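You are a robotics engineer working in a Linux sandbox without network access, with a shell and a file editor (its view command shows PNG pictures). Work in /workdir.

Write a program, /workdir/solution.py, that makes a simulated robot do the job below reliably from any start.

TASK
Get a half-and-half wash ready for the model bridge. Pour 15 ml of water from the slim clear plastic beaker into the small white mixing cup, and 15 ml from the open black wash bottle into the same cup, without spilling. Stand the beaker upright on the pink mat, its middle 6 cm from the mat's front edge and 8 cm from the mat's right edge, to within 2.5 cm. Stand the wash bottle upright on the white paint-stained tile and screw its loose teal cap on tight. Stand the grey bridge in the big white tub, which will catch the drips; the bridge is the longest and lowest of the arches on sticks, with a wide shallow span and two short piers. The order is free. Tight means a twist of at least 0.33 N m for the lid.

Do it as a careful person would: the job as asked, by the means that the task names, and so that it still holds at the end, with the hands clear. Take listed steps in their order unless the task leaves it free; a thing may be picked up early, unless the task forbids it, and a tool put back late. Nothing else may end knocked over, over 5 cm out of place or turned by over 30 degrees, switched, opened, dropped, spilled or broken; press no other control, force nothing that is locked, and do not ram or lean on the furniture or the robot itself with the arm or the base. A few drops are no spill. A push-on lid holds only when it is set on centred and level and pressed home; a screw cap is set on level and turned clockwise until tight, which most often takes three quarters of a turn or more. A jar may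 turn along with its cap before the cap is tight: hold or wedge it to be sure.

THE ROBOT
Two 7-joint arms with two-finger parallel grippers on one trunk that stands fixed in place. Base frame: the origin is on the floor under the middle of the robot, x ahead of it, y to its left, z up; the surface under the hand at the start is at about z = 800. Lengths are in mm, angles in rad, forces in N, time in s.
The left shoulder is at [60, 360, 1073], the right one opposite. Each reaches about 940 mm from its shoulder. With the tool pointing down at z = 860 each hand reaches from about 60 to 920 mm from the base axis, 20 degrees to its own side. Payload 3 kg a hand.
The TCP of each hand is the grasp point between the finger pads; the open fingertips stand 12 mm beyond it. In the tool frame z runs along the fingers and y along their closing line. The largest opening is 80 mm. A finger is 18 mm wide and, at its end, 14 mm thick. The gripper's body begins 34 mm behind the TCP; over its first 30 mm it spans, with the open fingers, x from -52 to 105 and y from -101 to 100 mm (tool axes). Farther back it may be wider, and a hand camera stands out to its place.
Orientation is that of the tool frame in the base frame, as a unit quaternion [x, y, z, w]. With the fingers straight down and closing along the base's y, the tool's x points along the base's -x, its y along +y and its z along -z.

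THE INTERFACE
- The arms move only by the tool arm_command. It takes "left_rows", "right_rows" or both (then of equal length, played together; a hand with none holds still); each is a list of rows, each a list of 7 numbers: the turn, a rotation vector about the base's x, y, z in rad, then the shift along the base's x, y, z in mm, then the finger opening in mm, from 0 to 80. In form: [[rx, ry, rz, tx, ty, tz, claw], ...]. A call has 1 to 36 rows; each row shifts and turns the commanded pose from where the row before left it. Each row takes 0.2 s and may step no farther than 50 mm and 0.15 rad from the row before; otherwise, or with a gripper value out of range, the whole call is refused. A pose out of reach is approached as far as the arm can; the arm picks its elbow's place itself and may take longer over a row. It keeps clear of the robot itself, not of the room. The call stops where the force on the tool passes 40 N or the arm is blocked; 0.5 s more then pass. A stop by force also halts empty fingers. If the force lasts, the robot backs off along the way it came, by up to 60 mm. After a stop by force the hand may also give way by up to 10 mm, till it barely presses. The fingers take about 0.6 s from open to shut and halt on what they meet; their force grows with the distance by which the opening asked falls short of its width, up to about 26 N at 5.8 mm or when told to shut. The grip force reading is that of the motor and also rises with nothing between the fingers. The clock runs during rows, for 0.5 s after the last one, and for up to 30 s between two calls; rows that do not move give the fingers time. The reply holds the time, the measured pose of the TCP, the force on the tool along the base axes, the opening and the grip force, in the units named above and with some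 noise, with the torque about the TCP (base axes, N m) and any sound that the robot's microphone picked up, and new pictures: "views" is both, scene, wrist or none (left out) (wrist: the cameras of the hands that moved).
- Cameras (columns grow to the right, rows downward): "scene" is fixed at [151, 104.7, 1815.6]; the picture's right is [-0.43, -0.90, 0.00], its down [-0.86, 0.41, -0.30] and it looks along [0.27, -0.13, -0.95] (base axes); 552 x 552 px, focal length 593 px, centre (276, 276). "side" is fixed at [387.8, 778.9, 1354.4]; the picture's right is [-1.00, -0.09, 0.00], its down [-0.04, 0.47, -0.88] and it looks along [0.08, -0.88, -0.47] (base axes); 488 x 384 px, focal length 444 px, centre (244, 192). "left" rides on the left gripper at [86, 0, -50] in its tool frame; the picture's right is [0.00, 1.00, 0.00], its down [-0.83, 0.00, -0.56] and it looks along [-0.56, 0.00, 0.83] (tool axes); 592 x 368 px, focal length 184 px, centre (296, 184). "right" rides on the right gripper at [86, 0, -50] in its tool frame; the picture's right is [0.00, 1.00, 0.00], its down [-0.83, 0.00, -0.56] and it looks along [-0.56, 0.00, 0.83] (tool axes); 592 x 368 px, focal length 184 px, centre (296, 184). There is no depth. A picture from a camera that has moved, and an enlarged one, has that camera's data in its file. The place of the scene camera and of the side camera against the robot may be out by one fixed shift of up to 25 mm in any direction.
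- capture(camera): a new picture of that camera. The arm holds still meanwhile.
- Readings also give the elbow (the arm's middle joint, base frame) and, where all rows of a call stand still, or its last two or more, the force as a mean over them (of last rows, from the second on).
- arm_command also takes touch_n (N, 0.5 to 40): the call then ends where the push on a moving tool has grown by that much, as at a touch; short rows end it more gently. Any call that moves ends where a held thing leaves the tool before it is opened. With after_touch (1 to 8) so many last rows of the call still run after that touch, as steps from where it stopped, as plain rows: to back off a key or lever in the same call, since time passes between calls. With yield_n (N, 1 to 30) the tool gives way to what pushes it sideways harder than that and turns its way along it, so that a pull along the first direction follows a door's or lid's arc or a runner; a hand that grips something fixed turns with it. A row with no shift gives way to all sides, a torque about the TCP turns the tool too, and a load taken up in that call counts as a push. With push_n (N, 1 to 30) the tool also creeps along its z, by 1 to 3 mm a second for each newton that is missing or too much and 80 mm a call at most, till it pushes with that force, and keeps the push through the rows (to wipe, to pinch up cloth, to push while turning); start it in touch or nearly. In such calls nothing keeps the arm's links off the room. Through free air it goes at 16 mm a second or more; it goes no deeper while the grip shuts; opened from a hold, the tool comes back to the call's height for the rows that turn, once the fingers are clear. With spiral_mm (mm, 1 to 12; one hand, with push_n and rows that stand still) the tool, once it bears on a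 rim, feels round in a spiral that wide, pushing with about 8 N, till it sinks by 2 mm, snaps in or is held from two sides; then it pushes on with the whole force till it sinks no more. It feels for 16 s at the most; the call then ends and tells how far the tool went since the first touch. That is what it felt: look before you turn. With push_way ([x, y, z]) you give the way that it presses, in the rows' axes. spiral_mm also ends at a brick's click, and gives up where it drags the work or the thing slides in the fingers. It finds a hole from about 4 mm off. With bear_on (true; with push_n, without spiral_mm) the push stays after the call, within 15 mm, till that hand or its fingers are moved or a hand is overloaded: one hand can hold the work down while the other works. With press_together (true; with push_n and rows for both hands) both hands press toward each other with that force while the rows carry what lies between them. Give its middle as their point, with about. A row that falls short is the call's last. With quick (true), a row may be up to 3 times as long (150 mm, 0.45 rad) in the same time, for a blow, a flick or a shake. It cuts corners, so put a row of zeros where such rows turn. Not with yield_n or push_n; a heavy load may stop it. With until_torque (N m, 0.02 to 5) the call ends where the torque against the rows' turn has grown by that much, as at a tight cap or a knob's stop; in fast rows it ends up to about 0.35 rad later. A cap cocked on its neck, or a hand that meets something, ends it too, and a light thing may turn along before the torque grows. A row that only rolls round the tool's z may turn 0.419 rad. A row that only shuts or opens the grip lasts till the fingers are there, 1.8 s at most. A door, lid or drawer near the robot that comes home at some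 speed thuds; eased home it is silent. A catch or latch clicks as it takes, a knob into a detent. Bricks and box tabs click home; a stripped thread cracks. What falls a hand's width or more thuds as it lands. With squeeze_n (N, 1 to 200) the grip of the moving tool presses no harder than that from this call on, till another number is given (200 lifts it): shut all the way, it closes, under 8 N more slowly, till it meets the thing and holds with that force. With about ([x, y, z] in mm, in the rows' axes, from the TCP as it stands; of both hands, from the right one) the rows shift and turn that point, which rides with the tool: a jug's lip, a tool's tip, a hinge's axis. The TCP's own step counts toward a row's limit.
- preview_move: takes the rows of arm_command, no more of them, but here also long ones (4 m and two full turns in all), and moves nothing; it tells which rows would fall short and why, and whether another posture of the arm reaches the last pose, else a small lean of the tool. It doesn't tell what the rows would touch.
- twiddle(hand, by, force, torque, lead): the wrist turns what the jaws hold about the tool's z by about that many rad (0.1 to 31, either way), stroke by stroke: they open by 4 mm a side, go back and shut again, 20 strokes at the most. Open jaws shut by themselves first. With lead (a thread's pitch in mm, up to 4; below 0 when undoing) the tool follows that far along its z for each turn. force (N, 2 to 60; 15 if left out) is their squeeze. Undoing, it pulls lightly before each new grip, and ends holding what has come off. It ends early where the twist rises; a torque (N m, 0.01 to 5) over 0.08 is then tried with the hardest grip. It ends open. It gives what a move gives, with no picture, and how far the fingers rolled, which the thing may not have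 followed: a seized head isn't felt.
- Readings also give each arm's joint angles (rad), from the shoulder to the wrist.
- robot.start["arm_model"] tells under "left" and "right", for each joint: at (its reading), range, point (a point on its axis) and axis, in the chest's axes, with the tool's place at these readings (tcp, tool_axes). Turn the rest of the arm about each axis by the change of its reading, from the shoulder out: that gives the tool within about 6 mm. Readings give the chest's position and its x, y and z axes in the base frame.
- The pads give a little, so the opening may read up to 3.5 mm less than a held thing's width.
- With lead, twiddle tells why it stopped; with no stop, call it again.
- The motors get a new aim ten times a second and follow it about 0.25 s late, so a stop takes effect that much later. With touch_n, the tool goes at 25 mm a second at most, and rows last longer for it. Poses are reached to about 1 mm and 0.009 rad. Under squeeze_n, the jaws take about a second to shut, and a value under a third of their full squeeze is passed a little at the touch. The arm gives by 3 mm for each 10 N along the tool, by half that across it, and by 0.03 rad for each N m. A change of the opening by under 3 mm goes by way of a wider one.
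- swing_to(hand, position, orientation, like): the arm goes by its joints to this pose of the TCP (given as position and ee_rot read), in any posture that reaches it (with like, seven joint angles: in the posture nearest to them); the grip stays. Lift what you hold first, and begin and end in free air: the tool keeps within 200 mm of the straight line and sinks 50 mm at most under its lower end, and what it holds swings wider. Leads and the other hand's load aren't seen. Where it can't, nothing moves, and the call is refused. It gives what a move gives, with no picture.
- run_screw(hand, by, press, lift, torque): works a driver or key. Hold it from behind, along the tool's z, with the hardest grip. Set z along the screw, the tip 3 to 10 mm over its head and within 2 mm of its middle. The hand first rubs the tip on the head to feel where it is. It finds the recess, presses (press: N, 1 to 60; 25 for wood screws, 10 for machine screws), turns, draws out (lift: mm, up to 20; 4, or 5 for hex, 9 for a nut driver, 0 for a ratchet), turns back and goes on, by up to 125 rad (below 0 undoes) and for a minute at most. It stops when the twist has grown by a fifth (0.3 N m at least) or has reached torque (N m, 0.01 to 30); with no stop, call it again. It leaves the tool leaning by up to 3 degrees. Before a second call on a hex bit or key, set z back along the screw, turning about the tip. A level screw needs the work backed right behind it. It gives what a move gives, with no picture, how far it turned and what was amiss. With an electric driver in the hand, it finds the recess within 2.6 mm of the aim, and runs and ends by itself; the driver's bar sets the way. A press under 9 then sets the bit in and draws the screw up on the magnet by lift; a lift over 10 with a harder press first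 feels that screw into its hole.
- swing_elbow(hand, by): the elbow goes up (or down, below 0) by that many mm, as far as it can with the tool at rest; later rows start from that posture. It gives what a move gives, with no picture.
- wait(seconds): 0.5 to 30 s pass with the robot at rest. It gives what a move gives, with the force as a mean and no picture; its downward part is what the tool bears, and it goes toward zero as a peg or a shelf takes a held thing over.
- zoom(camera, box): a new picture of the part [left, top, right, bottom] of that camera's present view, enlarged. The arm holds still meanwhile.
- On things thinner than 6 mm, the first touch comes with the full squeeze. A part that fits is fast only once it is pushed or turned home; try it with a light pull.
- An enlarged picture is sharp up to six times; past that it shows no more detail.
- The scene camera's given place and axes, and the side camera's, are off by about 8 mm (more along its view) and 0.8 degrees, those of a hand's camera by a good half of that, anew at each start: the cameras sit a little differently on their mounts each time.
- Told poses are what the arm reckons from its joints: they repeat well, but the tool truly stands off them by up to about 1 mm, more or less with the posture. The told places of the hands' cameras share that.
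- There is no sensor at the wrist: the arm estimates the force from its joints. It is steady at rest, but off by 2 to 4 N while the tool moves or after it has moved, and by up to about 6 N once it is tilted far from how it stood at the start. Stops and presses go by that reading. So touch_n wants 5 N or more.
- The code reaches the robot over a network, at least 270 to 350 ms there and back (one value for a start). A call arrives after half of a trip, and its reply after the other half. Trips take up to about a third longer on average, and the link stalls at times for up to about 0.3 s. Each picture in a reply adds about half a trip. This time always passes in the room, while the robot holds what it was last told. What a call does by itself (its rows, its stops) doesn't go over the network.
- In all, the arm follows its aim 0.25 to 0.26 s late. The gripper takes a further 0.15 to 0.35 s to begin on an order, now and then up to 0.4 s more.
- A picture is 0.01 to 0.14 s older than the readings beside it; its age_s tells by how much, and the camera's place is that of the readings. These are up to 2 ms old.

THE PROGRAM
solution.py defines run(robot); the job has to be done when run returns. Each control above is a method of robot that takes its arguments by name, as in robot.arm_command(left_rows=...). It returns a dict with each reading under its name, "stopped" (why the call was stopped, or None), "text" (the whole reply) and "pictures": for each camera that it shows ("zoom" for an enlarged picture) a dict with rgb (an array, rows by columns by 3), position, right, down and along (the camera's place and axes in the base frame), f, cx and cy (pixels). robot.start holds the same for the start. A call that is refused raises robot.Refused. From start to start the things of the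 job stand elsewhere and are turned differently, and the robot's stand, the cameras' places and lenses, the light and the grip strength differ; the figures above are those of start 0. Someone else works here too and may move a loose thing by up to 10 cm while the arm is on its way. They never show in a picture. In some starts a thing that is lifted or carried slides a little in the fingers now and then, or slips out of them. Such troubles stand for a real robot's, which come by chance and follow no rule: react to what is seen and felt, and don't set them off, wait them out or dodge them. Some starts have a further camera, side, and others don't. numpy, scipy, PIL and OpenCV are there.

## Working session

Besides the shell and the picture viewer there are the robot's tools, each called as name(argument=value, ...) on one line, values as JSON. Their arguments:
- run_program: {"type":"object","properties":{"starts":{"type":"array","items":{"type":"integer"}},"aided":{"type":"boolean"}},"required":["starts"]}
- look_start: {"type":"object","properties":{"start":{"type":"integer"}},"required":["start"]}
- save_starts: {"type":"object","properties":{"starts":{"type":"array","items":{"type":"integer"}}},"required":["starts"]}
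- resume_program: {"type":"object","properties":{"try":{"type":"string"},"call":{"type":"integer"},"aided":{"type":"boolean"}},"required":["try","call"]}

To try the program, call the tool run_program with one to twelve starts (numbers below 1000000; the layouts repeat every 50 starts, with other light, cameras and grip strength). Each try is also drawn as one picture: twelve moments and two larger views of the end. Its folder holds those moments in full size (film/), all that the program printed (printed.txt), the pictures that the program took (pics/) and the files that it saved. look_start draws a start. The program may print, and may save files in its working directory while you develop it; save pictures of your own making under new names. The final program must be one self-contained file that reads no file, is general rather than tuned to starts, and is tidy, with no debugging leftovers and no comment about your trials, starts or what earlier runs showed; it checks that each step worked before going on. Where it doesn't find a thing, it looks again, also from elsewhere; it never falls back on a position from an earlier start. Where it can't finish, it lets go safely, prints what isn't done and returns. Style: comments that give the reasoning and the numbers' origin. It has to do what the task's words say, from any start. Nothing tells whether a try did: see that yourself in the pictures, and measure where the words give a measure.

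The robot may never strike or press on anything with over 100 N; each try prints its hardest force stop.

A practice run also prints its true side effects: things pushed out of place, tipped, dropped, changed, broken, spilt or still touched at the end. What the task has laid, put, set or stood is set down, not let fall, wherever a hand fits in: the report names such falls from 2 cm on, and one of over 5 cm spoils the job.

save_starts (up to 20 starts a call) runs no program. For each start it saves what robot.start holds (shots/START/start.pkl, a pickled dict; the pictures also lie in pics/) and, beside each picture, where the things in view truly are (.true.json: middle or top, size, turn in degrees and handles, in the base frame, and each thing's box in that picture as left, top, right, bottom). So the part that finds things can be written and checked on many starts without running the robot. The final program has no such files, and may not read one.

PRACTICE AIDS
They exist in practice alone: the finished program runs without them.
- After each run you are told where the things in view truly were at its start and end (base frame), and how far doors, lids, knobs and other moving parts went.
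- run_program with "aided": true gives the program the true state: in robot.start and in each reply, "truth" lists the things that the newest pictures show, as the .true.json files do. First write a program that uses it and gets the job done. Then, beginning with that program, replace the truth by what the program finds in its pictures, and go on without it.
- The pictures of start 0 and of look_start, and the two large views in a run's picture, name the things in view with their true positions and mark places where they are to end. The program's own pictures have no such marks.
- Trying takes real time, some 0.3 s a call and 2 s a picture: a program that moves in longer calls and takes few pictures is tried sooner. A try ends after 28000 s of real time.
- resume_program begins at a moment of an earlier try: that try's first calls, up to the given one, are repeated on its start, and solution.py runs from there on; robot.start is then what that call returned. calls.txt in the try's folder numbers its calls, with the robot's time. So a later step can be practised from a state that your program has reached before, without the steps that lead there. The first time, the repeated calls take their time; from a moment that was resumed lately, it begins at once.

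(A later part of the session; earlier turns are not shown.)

```bash
cd /workdir/dev; cat src/a_head.py src/d_plan.py src/e_hand.py
```

```text
"""Mix a half-and-half wash, put its vessels away and stand the model bridge in the tub.

The hand cameras first survey the bench and calibrate themselves on its grain. Each step then
plans the hand, its headings and the arm's posture against a model of the bench, looks again from
close by before it grips, pours or sets down, and checks what came of it.

Lengths are in mm, in the base frame. Headings, pitches and tilts are in degrees, joints in rad.
"""
import collections
import contextlib
import itertools

import cv2
import numpy as np
from scipy.ndimage import map_coordinates, maximum_filter1d
from scipy.optimize import least_squares
from scipy.spatial.distance import cdist
from scipy.spatial.transform import Rotation

TABLE = 800.0
MAT_THICKNESS = 2.0
BOOTH_FLOOR = 7.0
CUP_RADIUS, CUP_HEIGHT = 24.0, 42.0
MEASURE = 15.0              # ml from each vessel
RATE = 2.23                 # ml that a degree of tilt brings above the lip; by chance the same for both vessels
DRAIN = 0.21                # per ml: how fully a dip of two seconds drains what stands above the lip
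HANDS = ("left", "right")
UP = np.array([0.0, 0.0, 1.0])


class Trouble(Exception):
    """A step cannot go on as it was planned."""


class Moved(Trouble):
    """A thing has been found in a new place."""


class HemmedIn(Trouble):
    """No hand has room for what is to be done with a thing."""


# ---------------------------------------------------------------------------------- geometry

def unit(heading):
    """The level direction with that heading."""
    a = np.radians(heading)
    return np.stack([np.cos(a), np.sin(a), np.zeros_like(a)], -1)


def aim(heading, pitch):
    """Tool axes with the camera's side toward heading and the fingers closing level.

    At pitch 0 the fingers point down; as it grows they point along the heading, camera on top.
    """
    heading, pitch = np.broadcast_arrays(np.asarray(heading, float), np.radians(pitch))
    ahead, c, s = unit(heading), np.cos(pitch)[..., None], np.sin(pitch)[..., None]
    x, z = c * ahead + s * UP, s * ahead - c * UP
    return np.stack([x, np.cross(z, x), z], -1)


def at_height(point, z):
    return np.array([point[0], point[1], z], float)


def grid(xs, ys, z):
    x, y = np.meshgrid(xs, ys, indexing="ij")
    return np.stack([x, y, np.full(x.shape, float(z))], -1)


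def norm(v):
    return np.linalg.norm(v, axis=-1)


def ramp(value, zero, one):
    """A soft threshold: 0 at zero, 1 at one."""
    return np.clip((value - zero) / (one - zero), 0, 1)



# ---------------------------------------------------------------------------------- planning

# What always stands at the same place beside the mat, as boxes (x from, to, y from, to, z from,
# to) measured from the mat's front right corner on the table.
FURNISHINGS = [
    *[(35 + 17 * k, 520, y, y + 6, 0, 152 + 27 * k) for k in range(9) for y in (492, 907)],  # booth sides
    (170, 520, 485, 920, 338, 400), (385, 520, 485, 920, 0, 400),       # booth roof and filter
    (352, 520, 485, 920, 0, 35), (365, 400, 640, 770, 0, 62),           # its ledge, the stone portal
    (288, 400, 785, 905, 0, 50), (280, 345, 730, 800, 0, 20),           # the brick portal and its stick
    (130, 250, 805, 867, 0, 17), (178, 275, 717, 797, 0, 17),           # wing walls in the booth
    (25, 320, 245, 450, 0, 12), (140, 170, 15, 205, 0, 14),             # castings and brush on the mat
    (186, 234, 36, 84, 0, 45), (225, 295, -105, -35, 0, 85),            # blue cup, rinse jar
    (225, 275, -330, -160, 0, 30), (60, 150, -555, -470, 0, 220),       # brush rest, yellow bottle
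    (45, 200, 975, 1025, 0, 105), (10, 80, 1050, 1150, 0, 35),          # airbrush, sponge
    (30, 140, 1270, 1370, 0, 300), (370, 700, -620, 485, 0, 250),       # spray bottle, paints at the back
]
# The robot's camera mast and the feet of its arms, in the base frame.
STAND = [(-215, -145, -30, 40, 0, 2000), (-15, 135, 285, 435, 0, 1130), (-15, 135, -435, -285, 0, 1130)]

# Spheres (x, y, z, radius) that cover the gripper's body, its camera and the wrist, in the tool frame.
GRIPPER = np.array([(0, y, z, 24) for y in np.linspace(-81, 81, 7) for z in (-55, -90)] + [
    (-35, 0, -63, 24), (93, 0, -66, 20), (60, 0, -82, 18), (0, 60, -125, 30), (0, -60, -125, 30),
    (0, 0, -150, 46), (0, 0, -195, 50), (0, 0, -240, 48)])
NOTHING = np.zeros((0, 4))

# One stop on a route. poses has a row (x, y, z, heading, pitch) for each way of making it. On the
# way there the fingers are gap apart, carry the spheres in load and may come close to what is in near.
Stop = collections.namedtuple("Stop", "name poses gap load near", defaults=(80, NOTHING, ()))


def poses(point, headings, pitch, held=(0, 0, 0)):
    """The poses that bring the point held (tool frame) to point, one for each heading."""
    places = point - aim(headings, pitch) @ np.array(held, float)
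    return np.stack(np.broadcast_arrays(*np.moveaxis(places, -1, 0), headings, pitch), -1).astype(float)


def raised(pose, up, back=0):
    """The pose, or poses, so much higher and so much farther back against the heading."""
    pose = np.array(pose)
    pose[..., :3] += up * UP - back * unit(pose[..., 3])
    return pose


class Chain:
    """An arm's kinematics and bulk, for many postures at once."""

    def __init__(self, model, chest, sign):
        self.zero, self.sign = np.array(model["at"]), sign
        self.low, self.high = np.array(model["range"]).T
        self.point, self.tcp = np.array(model["point"]) + chest, np.array(model["tcp"]) + chest
        self.axis = np.array(model["axis"]) / norm(np.array(model["axis"]))[:, None]
        self.skew = np.array([np.cross(np.eye(3), a) for a in self.axis])
        self.tool = Rotation.from_matrix(np.array(model["tool_axes"]).T).as_matrix()

    def forward(self, q):
        """The tool's place and axes, and a point and the direction of each joint's axis."""
        d = (q - self.zero)[..., None, None]
        turns = np.eye(3) + np.sin(d) * self.skew + (1 - np.cos(d)) * (self.skew @ self.skew)
        turn, shift = np.eye(3), np.zeros(3)
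        points, axes = np.zeros((2, len(q), 7, 3))
        for i in range(7):
            points[:, i], axes[:, i] = turn @ self.point[i] + shift, turn @ self.axis[i]
            turn = turn @ turns[:, i]
            shift = points[:, i] - turn @ self.point[i]
        return turn @ self.tcp + shift, turn @ self.tool, points, axes

    def follow(self, q, goal, rounds):
        """Steps of least joint motion toward the poses, as the robot takes them, and the miss in mm."""
        wanted = aim(goal[:, 3], goal[:, 4])
        for _ in range(rounds):
            place, tool, points, axes = self.forward(q)
            turn = np.cross(tool, wanted, axis=1).sum(2) / 2
            turn /= np.sqrt(np.maximum(1 + (tool * wanted).sum((1, 2)), 1e-6))[:, None] / 2
            miss = np.hstack([(goal[:, :3] - place) / 1000, 0.3 * turn])
            rates = np.concatenate([np.cross(axes, place[:, None] - points) / 1000, 0.3 * axes], 2)
            step = rates @ np.linalg.solve(rates.transpose(0, 2, 1) @ rates + 1e-5 * np.eye(6), miss[..., None])
            step = step[..., 0] / np.maximum(1, np.abs(step).max(1) / 0.5)
            q = np.clip(q + step, self.low, self.high)
        return q, 1000 * norm(miss)

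    def margin(self, q):
        """How far the nearest joint is from its stop. Past 2.6 the wrist folds up; at 0.6 the elbow is stretched."""
        return np.c_[q - self.low, self.high - q, 2.6 - q[:, 5], q[:, 3] - 0.6].min(1)

    def spheres(self, q, gap, load):
        """Centres and radii of spheres that cover the load, the fingers, the gripper and the arm."""
        place, tool, points, axes = self.forward(q)
        fingers = [(0, s * (gap / 2 + y), z, r) for s in (-1, 1)
                   for y, z, r in ((7.5, 3, 9.5), (11, -12, 12), (14, -27, 14))]
        hand = np.vstack([load, fingers, GRIPPER])
        # The forearm bulges to one side of the wrist: (back along it, sideways, radius).
        back, side, radii = np.array([(0, -5, 52), (0, 40, 52), (0, 80, 52), (60, 85, 42), (130, 80, 38),
                                      (200, 55, 46), (240, 0, 62), (310, 0, 62), (380, 0, 62)]).T
        forearm = points[:, 4:5] + self.sign * (axes[:, 4:5] * back[:, None] - axes[:, 5:6] * side[:, None])
        elbow = points[:, 3:4] + axes[:, 3:4] * np.array([[-50], [50]])
        centres = np.hstack([place[:, None] + hand[:, :3] @ tool.transpose(0, 2, 1), forearm, elbow])
        return centres, np.r_[hand[:, 3], radii, 65, 65]


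class Room:
    """Distances to everything that a hand must keep clear of."""

    CELL, LOW, HIGH = 8.0, np.array([-350, -1100, TABLE - 8]), np.array([1100, 1150, 1450])

    def __init__(self, corner, things):
        self.corner, self.things = corner, things
        ticks = [np.arange(a, b, self.CELL, dtype=np.float32) for a, b in zip(self.LOW, self.HIGH)]
        squares = np.float32(np.inf)
        for box in np.vstack([FURNISHINGS + np.repeat(corner, 2), STAND]).astype(np.float32):
            x, y, z = [(t - np.clip(t, *span)) ** 2 for t, span in zip(ticks, box.reshape(3, 2))]
            squares = np.minimum(squares, x[:, None, None] + y[:, None] + z)
        self.field = np.sqrt(squares)

    def distance(self, points, skip=()):
        cells = np.moveaxis((points - self.LOW) / self.CELL, -1, 0)
        distance = map_coordinates(self.field, cells, order=1, mode="nearest")
        for thing in self.things:
            if thing.place is not None and thing not in skip:
                for (x, y, top), radius in thing.columns():
                    beside = np.maximum(np.hypot(points[..., 0] - x, points[..., 1] - y) - radius, 0)
                    distance = np.minimum(distance, np.hypot(beside, np.maximum(points[..., 2] - top, 0)))
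        return distance


class Planner:
    """Chooses one way for each group of stops, so that one arm can make them all in a row.

    Costs are in seconds of motion; coming near an obstacle or a joint's stop costs extra.
    """

    BEAM = 48

    def __init__(self, room, hand, other):
        self.room, self.hand, self.chain = room, hand, hand.chain
        centres, self.other_radii = other.chain.spheres(other.joints()[None], 80, NOTHING)
        self.other = centres[0]

    def clearance(self, q, gap, load, near):
        centres, radii = self.chain.spheres(q, gap, load)
        distance = self.room.distance(centres, near)
        body = slice(len(load) + 6, None)            # only the load and the fingers may reach the table
        distance[:, body] = np.minimum(distance[:, body], centres[:, body, 2] - TABLE)
        close = norm(centres - self.other.mean(0)) < 550
        distance[close] = np.minimum(distance[close], (cdist(centres[close], self.other) - self.other_radii).min(1))
        return (distance - radii).min(1)

    @staticmethod
    def price(clear, margin):
        cost = 15 * ramp(clear, 30, 0) ** 2 + 100 * ramp(clear, 7, -1)
        cost += 15 * ramp(margin, 0.35, 0) ** 2 + 100 * ramp(margin, 0.1, 0.02)
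        return np.where((clear > -1) & (margin > 0.02), cost, np.inf)

    def travel(self, q, start, end, stop):
        """The postures after straight moves from start to end, and the moves' costs."""
        q, way = q.copy(), end - start
        steps = np.ceil(np.maximum(norm(way[:, :3]) / 25, norm(way[:, 3:]) / 10) + 1e-6)
        room = np.c_[self.clearance(q, *stop[2:]), self.chain.margin(q)]
        least, haste = np.full(room.shape, 1000.0), np.zeros(len(q))
        for k in range(1, int(steps.max()) + 1):
            on = np.flatnonzero((k <= steps) & np.isfinite(self.price(*least.T)))
            if not len(on):
                break
            new, miss = self.chain.follow(q[on], start[on] + way[on] * (k / steps[on])[:, None], 2)
            haste[on] = np.maximum(haste[on], np.abs(new - q[on]).max(1))      # grows near a singularity
            now = np.c_[self.clearance(new, *stop[2:]), self.chain.margin(new)]
            leaving = (now > room[on]) & (k < steps[on])[:, None]              # a way out of a tight place is free
            least[on] = np.where(leaving, least[on], np.minimum(least[on], now))
            least[on, 1] *= (miss < 25) & (haste[on] < 0.65)
            q[on], room[on] = new, now
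        return q, 0.25 * steps + 15 * ramp(haste, 0.25, 0.65) ** 2 + self.price(*least.T)

    def swings(self, stop):
        """The postures at a stop that the arm can swing to: which pose each is for, it, and its cost."""
        now, tries = self.hand.joints(), max(30, 300 // len(stop.poses))
        option = np.repeat(np.arange(len(stop.poses)), tries)
        spread = np.random.default_rng(0).uniform(-1, 1, (len(option), 7))
        q = np.array([0, 0, 0, 2.2, 0, 1.2, -0.8]) + spread * [1.4, 1.0, 1.8, 0.5, 1.3, 0.7, 2.7]
        q[::tries] = now
        q, miss = self.chain.follow(q, stop.poses[option], 18)
        good = np.flatnonzero((miss < 1) & (self.chain.margin(q) > 0.1))
        good = good[np.unique(np.c_[option, np.round(q / 0.45)][good], axis=0, return_index=True)[1]]
        option, q = option[good], q[good]
        # A swing moves the joints evenly, but only about to the posture asked: it gets 8 mm more room.
        clear = np.min([self.clearance(now + part * (q - now), 80, NOTHING, ()) for part in np.linspace(0.06, 1, 17)], 0)
        twisted = np.abs(q[:, 2]) + np.abs(q[:, 4])
        refused = sum(30 * (np.abs(q - posture).max(1) < 0.7) for posture in self.hand.refused)
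        return option, q, 1.4 * np.abs(q - now).max(1) + twisted + refused + self.price(clear - 8, self.chain.margin(q))

    def best(self, cost, option):
        """The cheapest candidates, spread over the ways rather than all from one."""
        order = np.argsort(cost)[:np.isfinite(cost).sum()]
        rank = np.zeros(len(order))
        for way in np.unique(option):
            rank[option[order] == way] = np.arange((option[order] == way).sum())
        return order[np.argsort(cost[order] + 1.5 * rank)[:self.BEAM]]

    def plan(self, groups, swing=False):
        """The cost and the route: each stop's pose by its name, and under "posture" the first posture."""
        q, pose, cost, trail = self.hand.joints()[None], self.hand.pose()[None], np.zeros(1), {}
        for group in groups:
            first = group[0].poses
            if swing and not trail:
                option, q, cost = self.swings(group[0])
                pose, wrap, trail = first[option], np.zeros(len(q)), {"posture": q}
            else:
                # Every way from every candidate, turning either way round as far as the wrist might.
                source, option, other_way = np.indices((len(q), len(first), 2)).reshape(3, -1)
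                turn = (first[option, 3] - pose[source, 3]) % 360 - 360 * other_way
                wrap = pose[source, 3] + turn - first[option, 3]
                roll = q[source, 6] + self.chain.sign * np.radians(turn)
                q, pose, trail = q[source], pose[source], {k: v[source] for k, v in trail.items()}
                beyond = np.abs(roll - np.clip(roll, self.chain.low[6], self.chain.high[6]))
                cost = np.where(beyond < 1, cost[source], np.inf)
            for stop in group:
                on = np.flatnonzero(np.isfinite(cost))
                if not len(on):
                    return np.inf, None
                end = trail[stop.name] = stop.poses[option] + np.outer(wrap, [0, 0, 0, 1, 0])
                q = q.copy()
                q[on], price = self.travel(q[on], pose[on], end[on], stop)
                cost[on] += price
                pose = end
            keep = self.best(cost, option)
            q, pose, cost, trail = q[keep], pose[keep], cost[keep], {k: v[keep] for k, v in trail.items()}
        return (cost[0], {k: v[0] for k, v in trail.items()}) if len(cost) else (np.inf, None)


# ---------------------------------------------------------------------------------- a hand

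def fingertip_drop(pitch):
    """How far below the TCP the fingertips reach: they stand 12 mm beyond it and are 18 wide."""
    return 12 * np.cos(np.radians(pitch)) + 9 * np.sin(np.radians(pitch))


class Grip:
    """A way of holding a thing: the TCP at a point of it (ahead, left, up from its place) and pitched so.

    turn is the hand's heading against the thing's own. hover and near (up, back) are where it looks from.
    """

    def __init__(self, thing, point, pitch, width, turn=0, hover=None, near=None):
        self.hover, self.near, self.opening = hover, near, min(1.9 * width, 80)
        self.thing, self.point, self.pitch, self.width, self.turn = thing, np.array(point, float), pitch, width, turn
        self.load = np.c_[self.in_tool(thing.spheres[:, :3]), thing.spheres[:, 3]]

    def in_tool(self, points):
        return (points - self.point) @ aim(self.turn, self.pitch)

    def place(self, pose):
        """The thing's place when the hand is at that pose."""
        return pose[:3] + aim(*pose[3:]) @ self.in_tool(np.zeros(3))

    def poses(self, place, headings, tilt=0, part=(0, 0, 0)):
        """The hand's poses with that part of the thing at place, and the thing tilted ahead."""
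        return poses(place, headings + self.turn, self.pitch - tilt, self.in_tool(np.array(part)))

    def stop(self, name, place, headings, tilt=0, part=(0, 0, 0), near=()):
        return Stop(name, self.poses(place, headings, tilt, part), self.width, self.load, (self.thing, *near))


class Hand:
    def __init__(self, robot, side, readings):
        self.robot, self.side, self.readings = robot, side, readings
        self.sign = 1 if side == "left" else -1
        self.chain = Chain(robot.start["arm_model"][side], np.array(robot.start["chest position"]), self.sign)
        self.heading, self.opening, self.grip, self.width = 180.0, 80.0, None, 0.0
        self.mount, self.wood, self.latest = np.zeros(6), None, None
        self.refused = []                   # postures that the robot found no swing to

    def read(self, name):
        return np.array(self.readings[f"{self.side}_{name}"], float)

    def held(self):
        return self.grip and self.grip.thing

    def joints(self):
        return self.read("joint angles")

    def axes(self):
        return Rotation.from_quat(self.read("ee_rot")).as_matrix()

    def pose(self):
        """The measured pose, its heading counted through full turns as the last move's was."""
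        x, y, z = self.axes().T
        heading = self.heading + (np.degrees(np.arctan2(y[0], -y[1])) - self.heading + 180) % 360 - 180
        return np.r_[self.read("position"), heading, np.degrees(np.arctan2(x[2], -z[2]))]

    def play(self, path, **options):
        """Go through the poses, a row for each, and come to rest. Tells why it stopped early, if it did."""
        path = np.vstack([path, path[-1]])
        for part in np.array_split(path, -(-len(path) // 36)):
            axes = np.vstack([self.axes()[None], aim(part[:, 3], part[:, 4])])
            turns = Rotation.from_matrix(axes[1:] @ axes[:-1].transpose(0, 2, 1)).as_rotvec()
            shifts = np.diff(np.vstack([self.read("position"), part[:, :3]]), axis=0)
            stopped = self.command(np.c_[turns, shifts], **options)
            self.heading = part[-1, 3]
            if stopped:
                return stopped
        return None

    def command(self, moves, **options):
        rows = np.c_[moves, np.full(len(moves), self.opening)].tolist()
        reply = self.robot.arm_command(**{f"{self.side}_rows": rows}, **options)
        self.readings.update(reply)
        self.check_grip()
        return reply["stopped"]

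    def check_grip(self):
        """The fingers' gap tells if the load has slipped out, or has slid to where it is thinner."""
        gap = self.read("finger_gap")
        if self.grip and abs(gap - self.width) > 5:
            name, self.width = self.grip.thing.name, gap
            if gap < 5:
                self.grip = None
            raise Trouble(f"the {name} has slipped {'in' if self.grip else 'out of'} the fingers")

    def line(self, pose, pace):
        """A straight path at pace mm, or a fifth as many degrees, a row, with half steps at its ends."""
        start = self.pose()
        way = pose - start
        rows = int(np.ceil(max(norm(way[:3]) / pace, norm(way[3:]) / min(pace / 5, 8), 1)))
        return start + np.outer(np.r_[np.arange(0.5, rows) / rows, 1], way)

    def go(self, *stops, pace=40):
        """Straight moves through free air, where the force reads 10 N at most."""
        for pose in stops:
            # Rows count from the arm's aim, which a touch or a push leaves off the measured pose.
            for allowed in (2.5, 6):
                if self.play(self.line(pose, pace)) or norm(self.read("force")) > 16:
                    raise Trouble(f"the {self.side} hand met something on its way")
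                if norm(self.read("position") - pose[:3]) < allowed:
                    break
            else:
                raise Trouble(f"the {self.side} hand did not get where it was sent")

    def swing(self, pose, posture):
        """Go by the joints, in legs that neither stray nor sink far. Tells whether the robot agreed to all."""
        joints = np.linspace(self.joints(), posture, 25)
        places, axes, _, _ = self.chain.forward(joints)
        places[-1], axes[-1], self.heading = pose[:3], aim(*pose[3:]), pose[3]
        for leg in (24, 12, 8, 6):
            chords = np.column_stack([np.interp(range(25), range(0, 25, leg), c[::leg]) for c in places.T])
            if norm(places - chords).max() < 160 and (chords - places)[:, 2].max() < 35:
                break
        for k in range(leg, 25, leg):
            try:
                reply = self.robot.swing_to(hand=self.side, position=places[k].tolist(), like=joints[k].tolist(),
                                            orientation=Rotation.from_matrix(axes[k]).as_quat().tolist())
            except self.robot.Refused:
                self.refused.append(posture)
                return False
            self.readings.update(reply)
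            if reply["stopped"]:
                raise Trouble(f"the {self.side} arm's swing was stopped ({reply['stopped']})")
        return True

    def lower(self, pose, beyond=12):
        """Feel down to a little beyond the pose. Tells how far above it something was touched."""
        if not self.play(self.line(raised(pose, -beyond), 4), touch_n=6):
            raise Trouble(f"the {self.side} hand found nothing to set its load on")
        return self.read("position")[2] - pose[2]

    def open(self, gap=80):
        if gap != self.opening:
            self.opening, self.grip = gap, None
            self.command(np.zeros((3, 6)))

    def shut(self, grip):
        self.opening = 0
        self.command(np.zeros((4, 6)))
        if abs(self.read("finger_gap") - grip.width) > 5:
            raise Trouble(f"the {grip.thing.name} is not between the fingers")
        self.grip, self.width = grip, grip.width

    def turn(self, degrees, pace, **options):
        """Roll the upright hand clockwise, pace degrees a row."""
        rows = int(np.ceil(abs(degrees) / pace)) + 1
        return self.play(self.pose() - np.outer(np.linspace(0, degrees, rows), [0, 0, 0, 1, 0]), **options)

    def picture(self):
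        self.latest = self.robot.capture(camera=self.side)["pictures"][self.side]
        return self.latest

    def view(self, picture=None):
        load = self.grip.load if self.grip else NOTHING
        hidden = list(zip(self.read("position") + load[:, :3] @ self.axes().T, load[:, 3] - 3))
        return View(picture or self.picture(), self.mount, self.wood, self.read("finger_gap"), hidden)

    def sample_load(self, points):
        """What the latest picture shows at these points of the held thing, if that still sits as it was gripped."""
        view = View(self.latest, self.mount, self.wood, self.width)
        return view.sample(self.read("position") + self.grip.in_tool(points) @ self.axes().T)

    def close_up(self, point, reach):
        """An enlarged view of what lies within reach of the point, from the pose of the latest picture."""
        wide = self.view(self.latest)
        corners = wide.pixel(point + reach * unit(np.arange(0, 360, 30)))
        box = np.clip([corners.min(0), corners.max(0)], 0, wide.rgb.shape[1::-1]).round().astype(int)
        return self.view(self.robot.zoom(camera=self.side, box=box.ravel().tolist())["pictures"]["zoom"])
```

```bash
cd /workdir/dev; cat src/b_view.py src/c_things.py src/c2_things.py; cat wrap.py build.py
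```

```text
# ---------------------------------------------------------------------------------- pictures

class View:
    """A picture of a hand camera, with the camera's pose corrected for how it sits on its mount."""

    def __init__(self, picture, mount, wood=(0.0, 0.0), gap=80.0, hidden=()):
        axes = np.array([picture[k] for k in ("right", "down", "along")]).T
        axes = Rotation.from_matrix(axes).as_matrix()
        self.origin = np.array(picture["position"]) + axes @ mount[:3]
        self.axes = axes @ Rotation.from_rotvec(mount[3:]).as_matrix()
        self.rgb, self.f = picture["rgb"], picture["f"]
        self.centre = np.array([picture["cx"], picture["cy"]]) - 0.5
        self.wood, self.gap, self.hidden, self._maps = wood, gap, hidden, None

    def pixel(self, points):
        d = (points - self.origin) @ self.axes
        return self.centre + self.f * d[..., :2] / np.maximum(d[..., 2:], 1.0)

    def on_table(self, pixels):
        rays = np.c_[(pixels - self.centre) / self.f, np.ones(len(pixels))] @ self.axes.T
        return self.origin + rays * (TABLE - self.origin[2]) / rays[:, 2:]

    def sample(self, points):
        """Lightness, blueness, pinkness and visibility (0 to 1) where these points show."""
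        if self._maps is None:
            self._maps = self._make_maps()
        uv = self.pixel(points).astype(np.float32).reshape(-1, 2)
        count = len(uv)
        uv = np.resize(uv, (count // 1000 + 1, 1000, 2))      # remap limits a map's sides
        values = cv2.remap(self._maps, uv, None, cv2.INTER_LINEAR).reshape(-1, 4)[:count]
        return values.T.reshape(4, *points.shape[:-1])

    def shows(self, point, reach):
        """Whether all within reach of the point is in view, and from well above."""
        steep = norm(point - self.origin) < 1.8 * (self.origin - point)[2]
        return steep and self.sample(point + reach * unit(np.arange(0, 360, 45)))[3].min() > 0.9

    def _make_maps(self):
        # Colour ratios against the bare wood cancel exposure, shade and the camera's cast. The
        # mat is 0.75 pinker and 0.14 bluer than the wood; that share is taken out, so that
        # blueness is 0 on both, 0.3 through water, 0.45 on white or grey and 1.1 on teal.
        r, g, b = np.log(cv2.GaussianBlur(self.rgb.astype(np.float32), (0, 0), 0.6) + 4).transpose(2, 0, 1)
        pink = (r + b) / 2 - g - self.wood[1]
        blue = b - r - self.wood[0] - 0.19 * pink
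        # The gripper's body and fingers, traced in the picture, in units of the focal length.
        free = np.ones(r.shape, np.float32)
        inner, outer, root = self.gap / 250 - 0.04, self.gap / 200 + 0.28, self.gap / 150 + 0.72
        for s in (-1, 1):
            shape = [(s * inner, 0.21), (s * outer, 0.21), (s * root, 0.72), (s * 2, 0.72), (s * 2, 2),
                     (0, 2), (0, 0.72), (s * inner, 0.72)]
            cv2.fillPoly(free, [np.int32(self.centre + self.f * np.array(shape))], 0)
        for centre, radius in self.hidden:           # spheres round what the hand holds
            ball = centre + radius * aim(*np.mgrid[0:360:30, 0:181:30])[..., 2].reshape(-1, 3)
            cv2.fillConvexPoly(free, cv2.convexHull(np.int32(self.pixel(ball).clip(-3000, 3000))), 0)
        return np.dstack([(r + g + b) / 3, blue, pink, free]).astype(np.float32)


def wood_colour(pictures):
    """Blueness and pinkness of the bench's wood (red over green over blue) in one camera."""
    points = grid(np.arange(250, 600, 10), np.arange(-600, 600, 10), TABLE)
    _, blue, pink, free = np.hstack([View(p, np.zeros(6)).sample(points) for p in pictures])
    wood = (free > 0.9) & (blue < -0.25) & (np.abs(pink) < 0.15)
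    return np.median(blue[wood]), np.median(pink[wood])


def grain_matches(views, search):
    """Pairs of pixels in two views that show the same patch of wood, each with a weight matrix."""
    cell, half = 1.5, 14                    # 40 mm patches hold enough grain to be told apart
    points = grid(np.arange(170, 720, cell), np.arange(-700, 700, cell), TABLE)
    grain, usable = [], []
    for view in views:
        light, blue, pink, free = view.sample(points)
        grain.append(cv2.GaussianBlur(light, (0, 0), 0.6) - cv2.GaussianBlur(light, (0, 0), 5))
        steep = norm(points - view.origin) < 1.5 * (view.origin[2] - TABLE)
        wood = (free > 0.9) & steep & (np.abs(blue) < 0.15) & (np.abs(pink) < 0.15)
        usable.append(cv2.blur(wood.astype(np.float32), (2 * half + 7,) * 2) > 0.99)
    matches, wide = [], half + search
    for a, b in itertools.combinations(range(len(views)), 2):
        for i, j in np.argwhere((usable[a] & usable[b])[wide:-wide:half, wide:-wide:half]) * half + wide:
            fit = cv2.matchTemplate(grain[b][i - wide:i + wide + 1, j - wide:j + wide + 1],
                                    grain[a][i - half:i + half + 1, j - half:j + half + 1], cv2.TM_CCOEFF_NORMED)
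            r, c = np.unravel_index(fit.argmax(), fit.shape)
            if fit[r, c] < 0.65 or min(r, c) == 0 or max(r, c) == 2 * search:
                continue
            # The peak's curvature gives its place between cells, and tells that a match says
            # little along the grain.
            n = fit[r - 1:r + 2, c - 1:c + 2].astype(float)
            mixed = (n[2, 2] + n[0, 0] - n[0, 2] - n[2, 0]) / 4
            curve = -np.array([[n[2, 1] + n[0, 1] - 2 * n[1, 1], mixed], [mixed, n[1, 2] + n[1, 0] - 2 * n[1, 1]]])
            sharp, ways = np.linalg.eigh(curve)
            if sharp[0] < 0.002:
                continue
            shift = np.array([r, c]) - search + np.linalg.solve(curve, [n[2, 1] - n[0, 1], n[1, 2] - n[1, 0]]) / 2
            weight = (ways * np.sqrt(np.minimum(sharp / (1.02 - fit[r, c]), 1))).T
            matches.append((a, b, views[a].pixel(points[i, j]),
                            views[b].pixel(points[i, j] + at_height(shift * cell, 0)), weight))
    return matches


def calibrate(pictures, wood):
    """The shift and turn of a camera on its mount under which its views of the table agree."""
    mount = np.zeros(6)
    for search in (14, 4):
        matches = grain_matches([View(p, mount, wood) for p in pictures], search)
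        if len(matches) < 40:
            raise Trouble("too little of the bench is in view to calibrate a hand camera")
        first, second, pixels_a, pixels_b, weights = map(np.array, zip(*matches))

        def misses(guess):
            miss = np.zeros((len(first), 3))
            for k, picture in enumerate(pictures):
                view = View(picture, guess)
                miss[first == k] += view.on_table(pixels_a[first == k])
                miss[second == k] -= view.on_table(pixels_b[second == k])
            return (weights @ miss[:, :2, None]).ravel()

        for scale in (2, 0.3):
            mount = least_squares(misses, mount, loss="cauchy", f_scale=scale, x_scale=[1] * 3 + [0.003] * 3).x
    return mount


def find_mat_corner(views):
    """The front right corner of the pink mat, whose edges run along the bench's."""
    xs, ys = np.arange(300, 900, 2.0), np.arange(-800, 800, 2.0)
    _, _, pink, free = np.stack([v.sample(grid(xs, ys, TABLE + MAT_THICKNESS)) for v in views], 1)
    seen = free > 0.9
    mat = ((pink > 0.37) & seen).sum(0) > 0.5 * np.maximum(seen.sum(0), 1)
    rows = np.flatnonzero(mat.sum(1) * 2 > 500)                  # the mat is 940 wide
    if not len(rows):
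        raise Trouble("the pink mat is not in view")
    columns = np.flatnonzero(mat[rows[0]:rows[0] + 60].mean(0) > 0.5)
    return np.array([xs[rows[0]] - 1, ys[columns[0]] - 1, TABLE])


# ---------------------------------------------------------------------------------- things

COARSE = (2.5, 3.5)         # reaches across the error of a place from a 4 mm grid


class Thing:
    """A thing of known shape and colour; place is the middle of its foot, once it is found.

    blue and dark are the ranges of its top's blueness and of how much darker that is than what
    lies around it. step is the change of blueness to expect across its outline; for some things
    a change of lightness by shade does as well.
    """

    yaws = np.zeros(1)

    def __init__(self, name, radius, height, blue, dark, step, shade=None):
        self.name, self.radius, self.height = name, radius, height
        self.blue, self.dark, self.step, self.shade = blue, dark, step, shade
        self.place, self.yaw, self.seen = None, 0.0, False

    def columns(self):
        """Upright cylinders (middle of the top, radius) that cover the thing."""
        return [(self.place + self.height * UP, self.radius)]

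    def contrast(self, lighter, bluer):
        """How much a step from outside to inside looks like the thing's outline; 1 is as expected."""
        return np.maximum(bluer / self.step, np.abs(lighter) / self.shade if self.shade else -1)

    def match(self, views, places, yaws, reach, limit=1.0):
        """How well the thing would explain the pictures (0 to 1) at each of these poses.

        The step is taken between points that lie reach (pixels, mm at least) to either side of the outline.
        """
        total, count = np.zeros((2, len(places)))
        for view in views:
            points, normals, weights, face = self.outline(view.origin, places, yaws)
            across = normals * np.maximum(reach[0] * norm(points - view.origin) / view.f, reach[1])[..., None]
            inside, outside = view.sample(points - across), view.sample(points + across)
            seen = weights * inside[3] * outside[3]
            share = seen / (seen.sum(1, keepdims=True) + 1e-6)
            edge = (share * np.clip(self.contrast(*(inside - outside)[:2]), -0.3, limit)).sum(1)
            light, blue, _, free = view.sample(face)
            dark = (share * outside[0]).sum(1, keepdims=True) - light
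            fits = ramp(np.abs(blue - np.clip(blue, *self.blue)), 0.08, 0)
            fits *= ramp(np.abs(dark - np.clip(dark, *self.dark)), 0.25, 0)
            trust = ramp(seen.sum(1) / weights.sum(1), 0.55, 0.85)
            total += trust * edge * (fits * free).sum(1) / (free.sum(1) + 1e-6)
            count += trust
        return total / np.maximum(count, min(len(views), 2))

    def search(self, views, places):
        """The best of these places, refined, with its yaw and its match."""
        _, blue, _, free = np.stack([v.sample(places[:, None] + self.core) for v in views], 1)
        places = places[((blue > self.blue[0] - 0.1) * free).sum((0, 2)) > 0.65 * free.sum((0, 2))]
        if not len(places):
            return None, 0.0, 0.0
        scores = np.array([self.match(views, places, np.full(len(places), yaw), COARSE) for yaw in self.yaws])
        k, i = np.unravel_index(scores.argmax(), scores.shape)
        place, yaw = places[i], self.yaws[k]
        for pitch, reach in ((1.8, (2.0, 2.0)), (0.7, (1.2, 0.8)), (0.2, (1.0, 0.4))):
            span = pitch * np.arange(-3, 4)
            turns = yaw + (span if len(self.yaws) > 1 else self.yaws)
            near = np.tile(place + grid(span, span, 0).reshape(-1, 3), (len(turns), 1))
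            turns = np.repeat(turns, len(span) ** 2)
            best = self.match(views, near, turns, reach, 1.5).argmax()
            place, yaw = near[best], turns[best]
        return place, yaw, self.match(views, place[None], np.array([yaw]), COARSE)[0]


class Round(Thing):
    """A round thing. What shows of it clearly is a cone between two rings (radius, height)."""

    def __init__(self, name, radius, height, low, high, **colour):
        super().__init__(name, radius, height, **colour)
        self.low, self.high = low, high
        self.spheres = np.array([(0, 0, z, radius + 3) for z in np.linspace(min(15, height / 2), max(height - 14, height / 2), 4)])
        self.core = 0.6 * high[0] * unit(np.arange(0, 360, 45)) + high[1] * UP

    def outline(self, eye, places, yaws):
        """The far part of the upper ring, the near part of the lower and the two sides between."""
        (r0, z0), (r1, z1) = self.low, self.high
        away = places + z0 * UP - eye
        level = np.hypot(away[:, :1], away[:, 1:2]) + 1e-6
        graze = np.arccos(np.clip(((r1 - r0) / (z1 - z0) * away[:, 2:] - r0) / level, -1, 1))
        ring = np.tile(np.linspace(-np.pi, np.pi, 36, endpoint=False), (len(places), 1))
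        side, one = np.tile(np.linspace(0.1, 0.9, 6), (len(places), 1)), np.ones(6)
        angle = np.hstack([ring, graze * one, -graze * one]) + np.arctan2(away[:, 1:2], away[:, :1])
        rise = np.hstack([np.abs(ring) <= graze, side, side])[..., None]
        normals = unit(np.degrees(angle))
        points = places[:, None] + normals * (r0 + rise * (r1 - r0)) + (z0 + rise * (z1 - z0)) * UP
        length = np.sin(graze) * level / norm(away)[:, None] * (z1 - z0) / r1 * one
        return points, normals, np.hstack([np.ones_like(ring), length, length]), places[:, None] + self.core


class Flat(Thing):
    """A thing that lies flat, given by its corners about a point well inside it."""

    def __init__(self, name, corners, height, yaws, **colour):
        super().__init__(name, norm(np.array(corners, float)).max(), height, **colour)
        corners, points, normals = np.array([at_height(c, 0) for c in corners]), [], []
        sense = np.sign(np.cross(corners, np.roll(corners, -1, 0))[:, 2].sum())
        for a, b in zip(corners, np.roll(corners, -1, 0)):
            n = max(1, int(norm(b - a) / 9))
            points += [a + (b - a) * (k + 0.5) / n for k in range(n)]
            normals += [sense * np.cross(b - a, UP) / norm(b - a)] * n
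        self.yaws, self.points, self.normals = yaws, np.array(points), np.array(normals)
        self.core = (norm(self.points).min() - 6) * unit(np.arange(0, 360, 45)) + height * UP

    def outline(self, eye, places, yaws):
        """The upper edge of the sides that face away, the middle of those that face the camera."""
        axes = np.stack([unit(yaws), unit(yaws + 90)], 1)
        top = places[:, None] + self.points[:, :2] @ axes + self.height * UP
        normals = self.normals[:, :2] @ axes
        facing = ((top - eye) * normals).sum(-1, keepdims=True) < 0
        return top - facing * self.height / 2 * UP, normals, np.ones(top.shape[:2]), top - 6 * normals



class Tile(Flat):
    def __init__(self):
        super().__init__("tile", [(50, 50), (-50, 50), (-50, -50), (50, -50)], 7, np.arange(0, 90, 7.5),
                         blue=(0.35, 0.6), dark=(-1.2, -0.2), step=0.35)


class Bridge(Flat):
    """Its place is the middle of the pier with the stick; its x runs from there along the deck."""

    END = 112.5

    def __init__(self):
        corners = [(-13, 27), (112, 27), (113, -28), (87, -28), (85, 2), (49, 10), (13.5, 3), (13, -27), (-13, -27)]
        super().__init__("bridge", corners, 9, np.arange(0, 360, 4.0), blue=(0.36, 0.7), dark=(-0.2, 1.8), step=0.2)
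        plate = [(x, y, 5, 17) for x in (0, 33, 66, 99) for y in (-14, 14)]
        self.spheres = np.array(plate + [(-17, -48, 1, 9), (-31, -78, 1, 9)], float)
        self.stood = False

    def columns(self):
        if self.stood:                      # its pier and stick stand out of the tub
            return [(self.place + 140 * UP, 110)]
        return [(self.place + x * unit(self.yaw) + self.height * UP, 34) for x in (8, 50, 92)]


class Vessel(Round):
    """What is poured from. mouth is its radius at the lip, flare the lean of its wall below the lip.

    It is held over the cup at the tilt ready and begins to run at the tilt onset.
    """

    def __init__(self, name, radius, height, low, high, mouth, flare, ready, onset, **colour):
        super().__init__(name, radius, height, low, high, **colour)
        self.mouth, self.flare, self.ready, self.onset = mouth, flare, ready, onset
        self.poured = 0.0

    def lip(self, tilt):
        """How far short of the cup's middle the lip is at that tilt, and how high above the table.

        It pours near the middle, so that a dribble down the wall still lands inside; when ready it
        draws back for the camera. Its wall stays 5 mm from the cup's rim, its foot 12 from the table.
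        """
        short, a = np.interp(tilt, (self.ready, self.onset - 3), (16, 4)), np.radians(tilt)
        over_rim = CUP_HEIGHT + (CUP_RADIUS - short) / np.tan(a + np.radians(self.flare)) + 5 / np.sin(a)
        return short, np.maximum(over_rim, self.height * np.cos(a) + (self.radius - self.mouth) * np.sin(a) + 12)

    def tilt_for(self, ml):
        """The tilt of a dip that gives so much more.

        Flow over a lip goes about with the square of the volume e above it, so that a dip lets
        e - 1 / (1 / e + DRAIN) out.
        """
        above = ml / 2 + np.sqrt(ml ** 2 / 4 + ml / DRAIN)
        return self.onset + (self.poured + above) / RATE

    def learn(self, tilt, poured):
        """Book a dip, and correct the onset by what it gave.

        The first 0.3 degrees are within the reading's error. No correction may overshoot the measure by itself.
        """
        poured = max(poured, self.poured)
        miss = tilt - self.tilt_for(poured - self.poured)
        self.onset += min(miss - np.clip(miss, -0.3, 0.3), (MEASURE + 1 - poured) / RATE, 4)
        self.poured = poured

    def done(self):
        return self.poured > MEASURE - 1


class Bottle(Vessel):
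    COLLAR = np.vstack([r * unit(np.arange(0, 360, 10)) for r in (14.8, 16.2)]) + 73.5 * UP

    def search(self, views, places):
        """Its outline changes with its level; from close by, the teal collar under its neck gives its axis."""
        place, yaw, match = super().search(views, places)
        if match > 0 and len(views) == 1 and norm(views[0].origin - place) < 320:
            for pitch in (1.0, 0.2):
                span = pitch * np.arange(-8, 9)
                near = place + grid(span, span, 0).reshape(-1, 3)
                _, blue, _, free = views[0].sample(near[:, None] + self.COLLAR)
                place = near[(blue @ free.min(0) - 0.01 * norm(near - place)).argmax()]
        return place, yaw, match


class Fallen(Thing):
    """The capped bottle on its side. Its place is under the cap's middle; its x runs from foot to cap."""

    AXIS = 22                               # its height above the table
    yaws = np.arange(0, 360, 5.0)

    def __init__(self):
        super().__init__("fallen bottle", 22, 44, blue=(0.7, 1.5), dark=(-0.6, 2), step=0.35)
        self.spheres = np.array([(x, 0, self.AXIS, 25) for x in (-70, -48, -26, -6)], float)
        self.core = 5 * unit(np.arange(0, 360, 45)) + self.AXIS * UP

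    def columns(self):
        return [(self.place + x * unit(self.yaw) + self.height * UP, 26) for x in self.spheres[:, 0]]

    def outline(self, eye, places, yaws):
        """The sides of body and cap, and the point of each end that shows farthest out."""
        along, cap = unit(yaws)[:, None], places[:, None] + self.AXIS * UP
        side = np.cross(cap - eye, along)
        side /= norm(side)[..., None]
        x = np.tile(np.r_[-80:-29:10, -5:6:5], 2)[:, None]
        radius = np.where(x < -20, 22, 17) * np.repeat([[1], [-1]], len(x) // 2, 0)
        ends, outward = cap + along * [[8], [-86]], along * [[1], [-1]]
        ends += np.cross(side, outward) * np.sign(((ends - eye) * along).sum(-1, keepdims=True)) * [[17], [22]]
        points = np.hstack([cap + x * along + radius * side, ends])
        normals = np.hstack([np.sign(radius) * side, outward])
        return points, normals, np.ones(points.shape[:2]) + 2 * (np.arange(len(x) + 2) >= len(x)), places[:, None] + self.core


def find_rim(view, cup):
    """The middle of the cup's rim to a tenth of a mm, from where its white ends; None if it doesn't show."""
    ways, radii, middle = unit(np.arange(0, 360, 5)), np.arange(21, 28, 0.1), cup.place + CUP_HEIGHT * UP
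    blue = view.sample(middle + radii[:, None, None] * ways)[1]
    steps = blue[:-12] - blue[12:]
    weights = np.maximum(steps - 0.6 * steps.max(0), 1e-9)
    edge = ways[:, :2] * (radii[6:-6] @ weights / weights.sum(0))[:, None]
    circle = [0, 0, CUP_RADIUS]
    for scale in (2, 0.2):
        fit = least_squares(lambda c: norm(edge - c[:2]) - c[2], circle, loss="cauchy", f_scale=scale)
        circle = fit.x
    if np.median(steps.max(0) * (np.abs(fit.fun) < 0.7)) < 0.1:
        return None
    # The rim's known size tells how far away it is.
    return view.origin + (middle + at_height(circle, 0) - view.origin) * CUP_RADIUS / circle[2]


def read_level(view, cup):
    """The ml in the cup, from the height at which a sharp edge runs all round its wall; None if none does."""
    rim = find_rim(view, cup)
    if rim is None:
        return None
    # The inner wall flares from a radius of 16 mm at the table to 22 at the rim.
    heights, flare = np.arange(2, 48, 0.2), 6 / CUP_HEIGHT
    z = heights[:, None, None]
    light, blue, _, _ = view.sample(rim + (z - CUP_HEIGHT) * UP + (16 + flare * z) * unit(np.arange(0, 360, 2)))
    rows = np.flatnonzero(heights < CUP_HEIGHT)[2:]
    if np.median(light[rows[-1]]) - np.median(light[0]) < 0.9:
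        # With water on top the surface may look as pale as the cup, and only bluer.
        steps = np.median(blue[rows - 2] - blue[rows + 2], 1)
        if steps.max() < 0.02:
            return None
        level = heights[rows[steps.argmax()]]
    else:
        # The cup has a soft stain line of its own at 32 mm, and the meniscus shows another edge
        # below the true one: that is the highest of the clear steps that remain.
        steps = np.median(light[rows + 2] - light[rows - 2], 1) - 0.12 * np.exp(-((heights[rows] - 32.2) / 2.6) ** 2)
        edges = rows[(steps == maximum_filter1d(steps, 11)) & (steps > max(0.6 * steps.max(), 0.07))]
        if not len(edges):
            return None
        # Mostly the bench shines through a seam round the surface. Where the seam is dark, the edge is its top.
        seam_shows = np.median(blue[edges[-1] + 22] - blue[edges[-1] + 4]) > 0.04
        level = heights[edges[-1]] - (0 if seam_shows else 1.5)
    # The cup's floor and the meniscus take 3.5 mm. Its gauge: 16.3 ml at 19.3 mm, 34.8 at 32.6, 50 at the brim.
    depth = max(level - 3.5, 0.0)
    return 0.8365 * depth + 0.01235 * depth ** 2


# ---- development wrapper
import pickle as _pk, time as _time, sys as _sys
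np.set_printoptions(precision=1, suppress=True, linewidth=200)
_NAMES={'slop tub':'tub','palette tile':'tile','wash bottle':'bottle','mixing cup':'cup','water beaker':'beaker','lid':'cap','low model bridge arch':'bridge'}
_MID={'cup':(0,0,21),'fallen bottle':(-41,0,22),'bottle':(0,0,45),'capped bottle':(0,0,45),'beaker':(0,0,36),'cap':(0,0,8),'bridge':(37,-31,3)}
class _Rec:
    def __init__(s, r):
        s._r=r; s.Refused=r.Refused; s.start=dict(r.start); s.n=0; s.truth={}; s.job=None; s.log=open('log.txt','w')
        if STATE: s.start['arm_model']=STATE['model']; s.n=STATE['n']
        s.upd(s.start)
    def upd(s,r):
        t=r.get('truth') or []
        if isinstance(t,dict): t=t.get('things',[])
        s.new={x['name']:x for x in t if not (x['name']=='mixing cup' and x['centre'][2]>822 and x['centre'][0]>640)}
        s.chg=[n for n,x in s.new.items() if n in _NAMES and (n not in s.truth or norm(np.array(x['centre'])-s.truth[n]['centre'])>1.5 or x.get('tilt')!=s.truth[n].get('tilt'))]
        s.truth.update(s.new)
    def __getattr__(s,name):
        f=getattr(s._r,name)
        def call(**kw):
            fr=_sys._getframe(1); st=[]
            while fr and fr.f_code.co_name not in('attempt','run'): st.append(fr.f_code.co_name); fr=fr.f_back
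            r=f(**kw); s.n+=1; s.upd(r); J=s.job
            h=kw.get('hand') or kw.get('camera') or ('left' if 'left_rows' in kw else 'right'); H=J.hands[h=='right']
            o=[s.n,'/'.join([x for x in st[::-1] if x not in('play','command','view')][-3:]),h[0],r.get('time') or '']
            if h+'_position' in r and name not in('capture','zoom'):
                o+=[r[h+'_position'],'q',np.round(r[h+'_joint angles'],2).tolist(),'F',r[h+'_force'],'T',r['left_ft_torque'][2],r['right_ft_torque'][2],'g',r[h+'_finger_gap'],r[h+'_grip_force'],(r['stopped'] or '').replace('the force on the tool changed by as much as was asked','touch').split('; the commanded')[0]]
                o+=[l for l in r['text'].split('\n') if 'sound' in l or 'hear' in l]
            for c,P in (r.get('pictures') or {}).items():
                _pk.dump(dict(P,truth=dict(s.truth),new=list(s.new),side=h,mount=H.mount,wood=H.wood,where=st[::-1],state={k:v for k,v in H.readings.items() if k not in('pictures','arm_model','truth')},
                    known={t.name:(t.place,t.yaw) for t in J.loose+[J.bridge]},corner=J.room and J.room.corner,grip=H.grip and (H.grip.thing.name,H.grip.point,H.grip.pitch,H.grip.turn,H.grip.load)),open('p%03d.pkl'%s.n,'wb'))
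                for n,x in s.new.items():
                    if H.grip and _NAMES.get(n)==H.grip.thing.name.split()[-1]:
                        p=H.pose(); g=H.grip
                        o+=['HELD',aim(g.turn,g.pitch)@((x['centre']-p[:3])@H.axes()-g.in_tool(np.array(_MID[g.thing.name]))),'tilt %s/%.0f'%(x.get('tilt'),g.pitch-p[4])]
                        if n in s.chg: s.chg.remove(n)
            o+=['%s%s%s/%s'%(_NAMES[n].upper(),np.int32(s.new[n]['centre']),s.new[n].get('yaw'),s.new[n].get('tilt')) for n in s.chg]
            print(*o,file=s.log,flush=True)
            return r
        return call
_init=Job.__init__
def _i(self,robot):
    robot.job=self; _init(self,robot)
    if STATE:
        for n,v in STATE['things'].items(): vars(getattr(self,n)).update({k:v[k] for k in('place','yaw','seen','poured','stood') if k in v})
        if self.bottle.poured: self.cup.blue,self.cup.dark=STATE['things']['cup']['blue'],STATE['things']['cup']['dark']
        every=self.loose+[self.closed,self.fallen,self.bridge]
        self.loose=[t for n in STATE['loose'] for t in every if t.name==n]; self.tight=STATE['tight']
        self.room=Room(STATE['corner'],every); self.calibrated=True; self.surveys=1
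        for h,v in zip(self.hands,STATE['hands']): vars(h).update(v)
Job.__init__=_i
_search=Thing.search
def _s(self,views,places):
    p,y,m=_search(self,views,places); t=[x for n,x in _R.truth.items() if _NAMES.get(n)==self.name.split()[-1]]
    print('    search',self.name,len(views),len(places),p,'%.0f %.2f'%(y,m),'err',(p-t[0]['centre'])[:2] if t and p is not None else '',file=_R.log,flush=True); return p,y,m
Thing.search=_s
_plan=Planner.plan
def _p(self,groups,swing=False):
    t=_time.process_time(); c,r=_plan(self,groups,swing)
    print('    plan',self.hand.side,[g[0].name for g in groups],'%.0f %.1fs'%(c,_time.process_time()-t),r and [r[g[0].name][3:].round().tolist() for g in groups],file=_R.log,flush=True); return c,r
Planner.plan=_p
def _save(job):
    _pk.dump(dict(n=_R.n,things={n:vars(getattr(job,n)) for n in [*_NAMES.values(),'closed']},loose=[t.name for t in job.loose],corner=job.room and job.room.corner,tight=job.tight,model=_R.start['arm_model'],
        hands=[dict(mount=h.mount,wood=h.wood,heading=h.heading,opening=h.opening) for h in job.hands]),open('state%03d.pkl'%_R.n,'wb'))
_survey=Job.survey
def survey(job):
    _survey(job); _save(job)
    if job.surveys==1: _side(job,[job.beaker],'0')
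Job.survey=survey
def _side(job,things,tag):
    P=_R.start.get('pictures',{}).get('side')
    for t in things if P else ():
        if t.place is None: continue
        d=np.array([P[k] for k in('right','down','along')])@(t.place+t.height/2*UP-P['position'])
        u=np.array([P['cx'],P['cy']])+P['f']*d[:2]/d[2]
        try: Z=_R._r.zoom(camera='side',box=[int(u[0]-40),int(u[1]-40),int(u[0]+40),int(u[1]+40)])['pictures']['zoom']
        except _R.Refused: continue
        _R.n+=1; _pk.dump(dict(Z,place=t.place),open('z_%s%s.pkl'%(t.name,tag),'wb'))
_attempt=attempt
def _a(job,step):
    if step.__name__ in SKIP: return True
    r=_attempt(job,step)
    if step.__name__=='pour_water': _side(job,[job.beaker],'1')
    _save(job); print('--',step.__name__,_R.n,job.hands[0].readings['time'],file=_R.log); return r
attempt=_a
_learn=Vessel.learn
def _l(self,tilt,poured): print('%s %.1f:%.1f'%(self.name[:2],tilt,poured),end=' | '); _learn(self,tilt,poured)
Vessel.learn=_l
_rl=read_level
def read_level(v,c):
    r=_rl(v,c)
    if r is None: print('NONE',end=' ')
    return r
SKIP=(); STATE=None
_run=run
def run(robot):
    global _R
    _R=_Rec(robot); _run(_R)
import glob,sys
def source(): return ''.join(open(f).read() for f in sorted(glob.glob('/workdir/dev/src/*.py'),key=lambda f:f.replace('c2_','cz')))
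if __name__=='__main__':
    s=source()+''.join(open('/workdir/dev/'+f).read() for f in sys.argv[1:])
    open('/workdir/solution.py','w').write(s); print(s.count('\n'),'lines')
```

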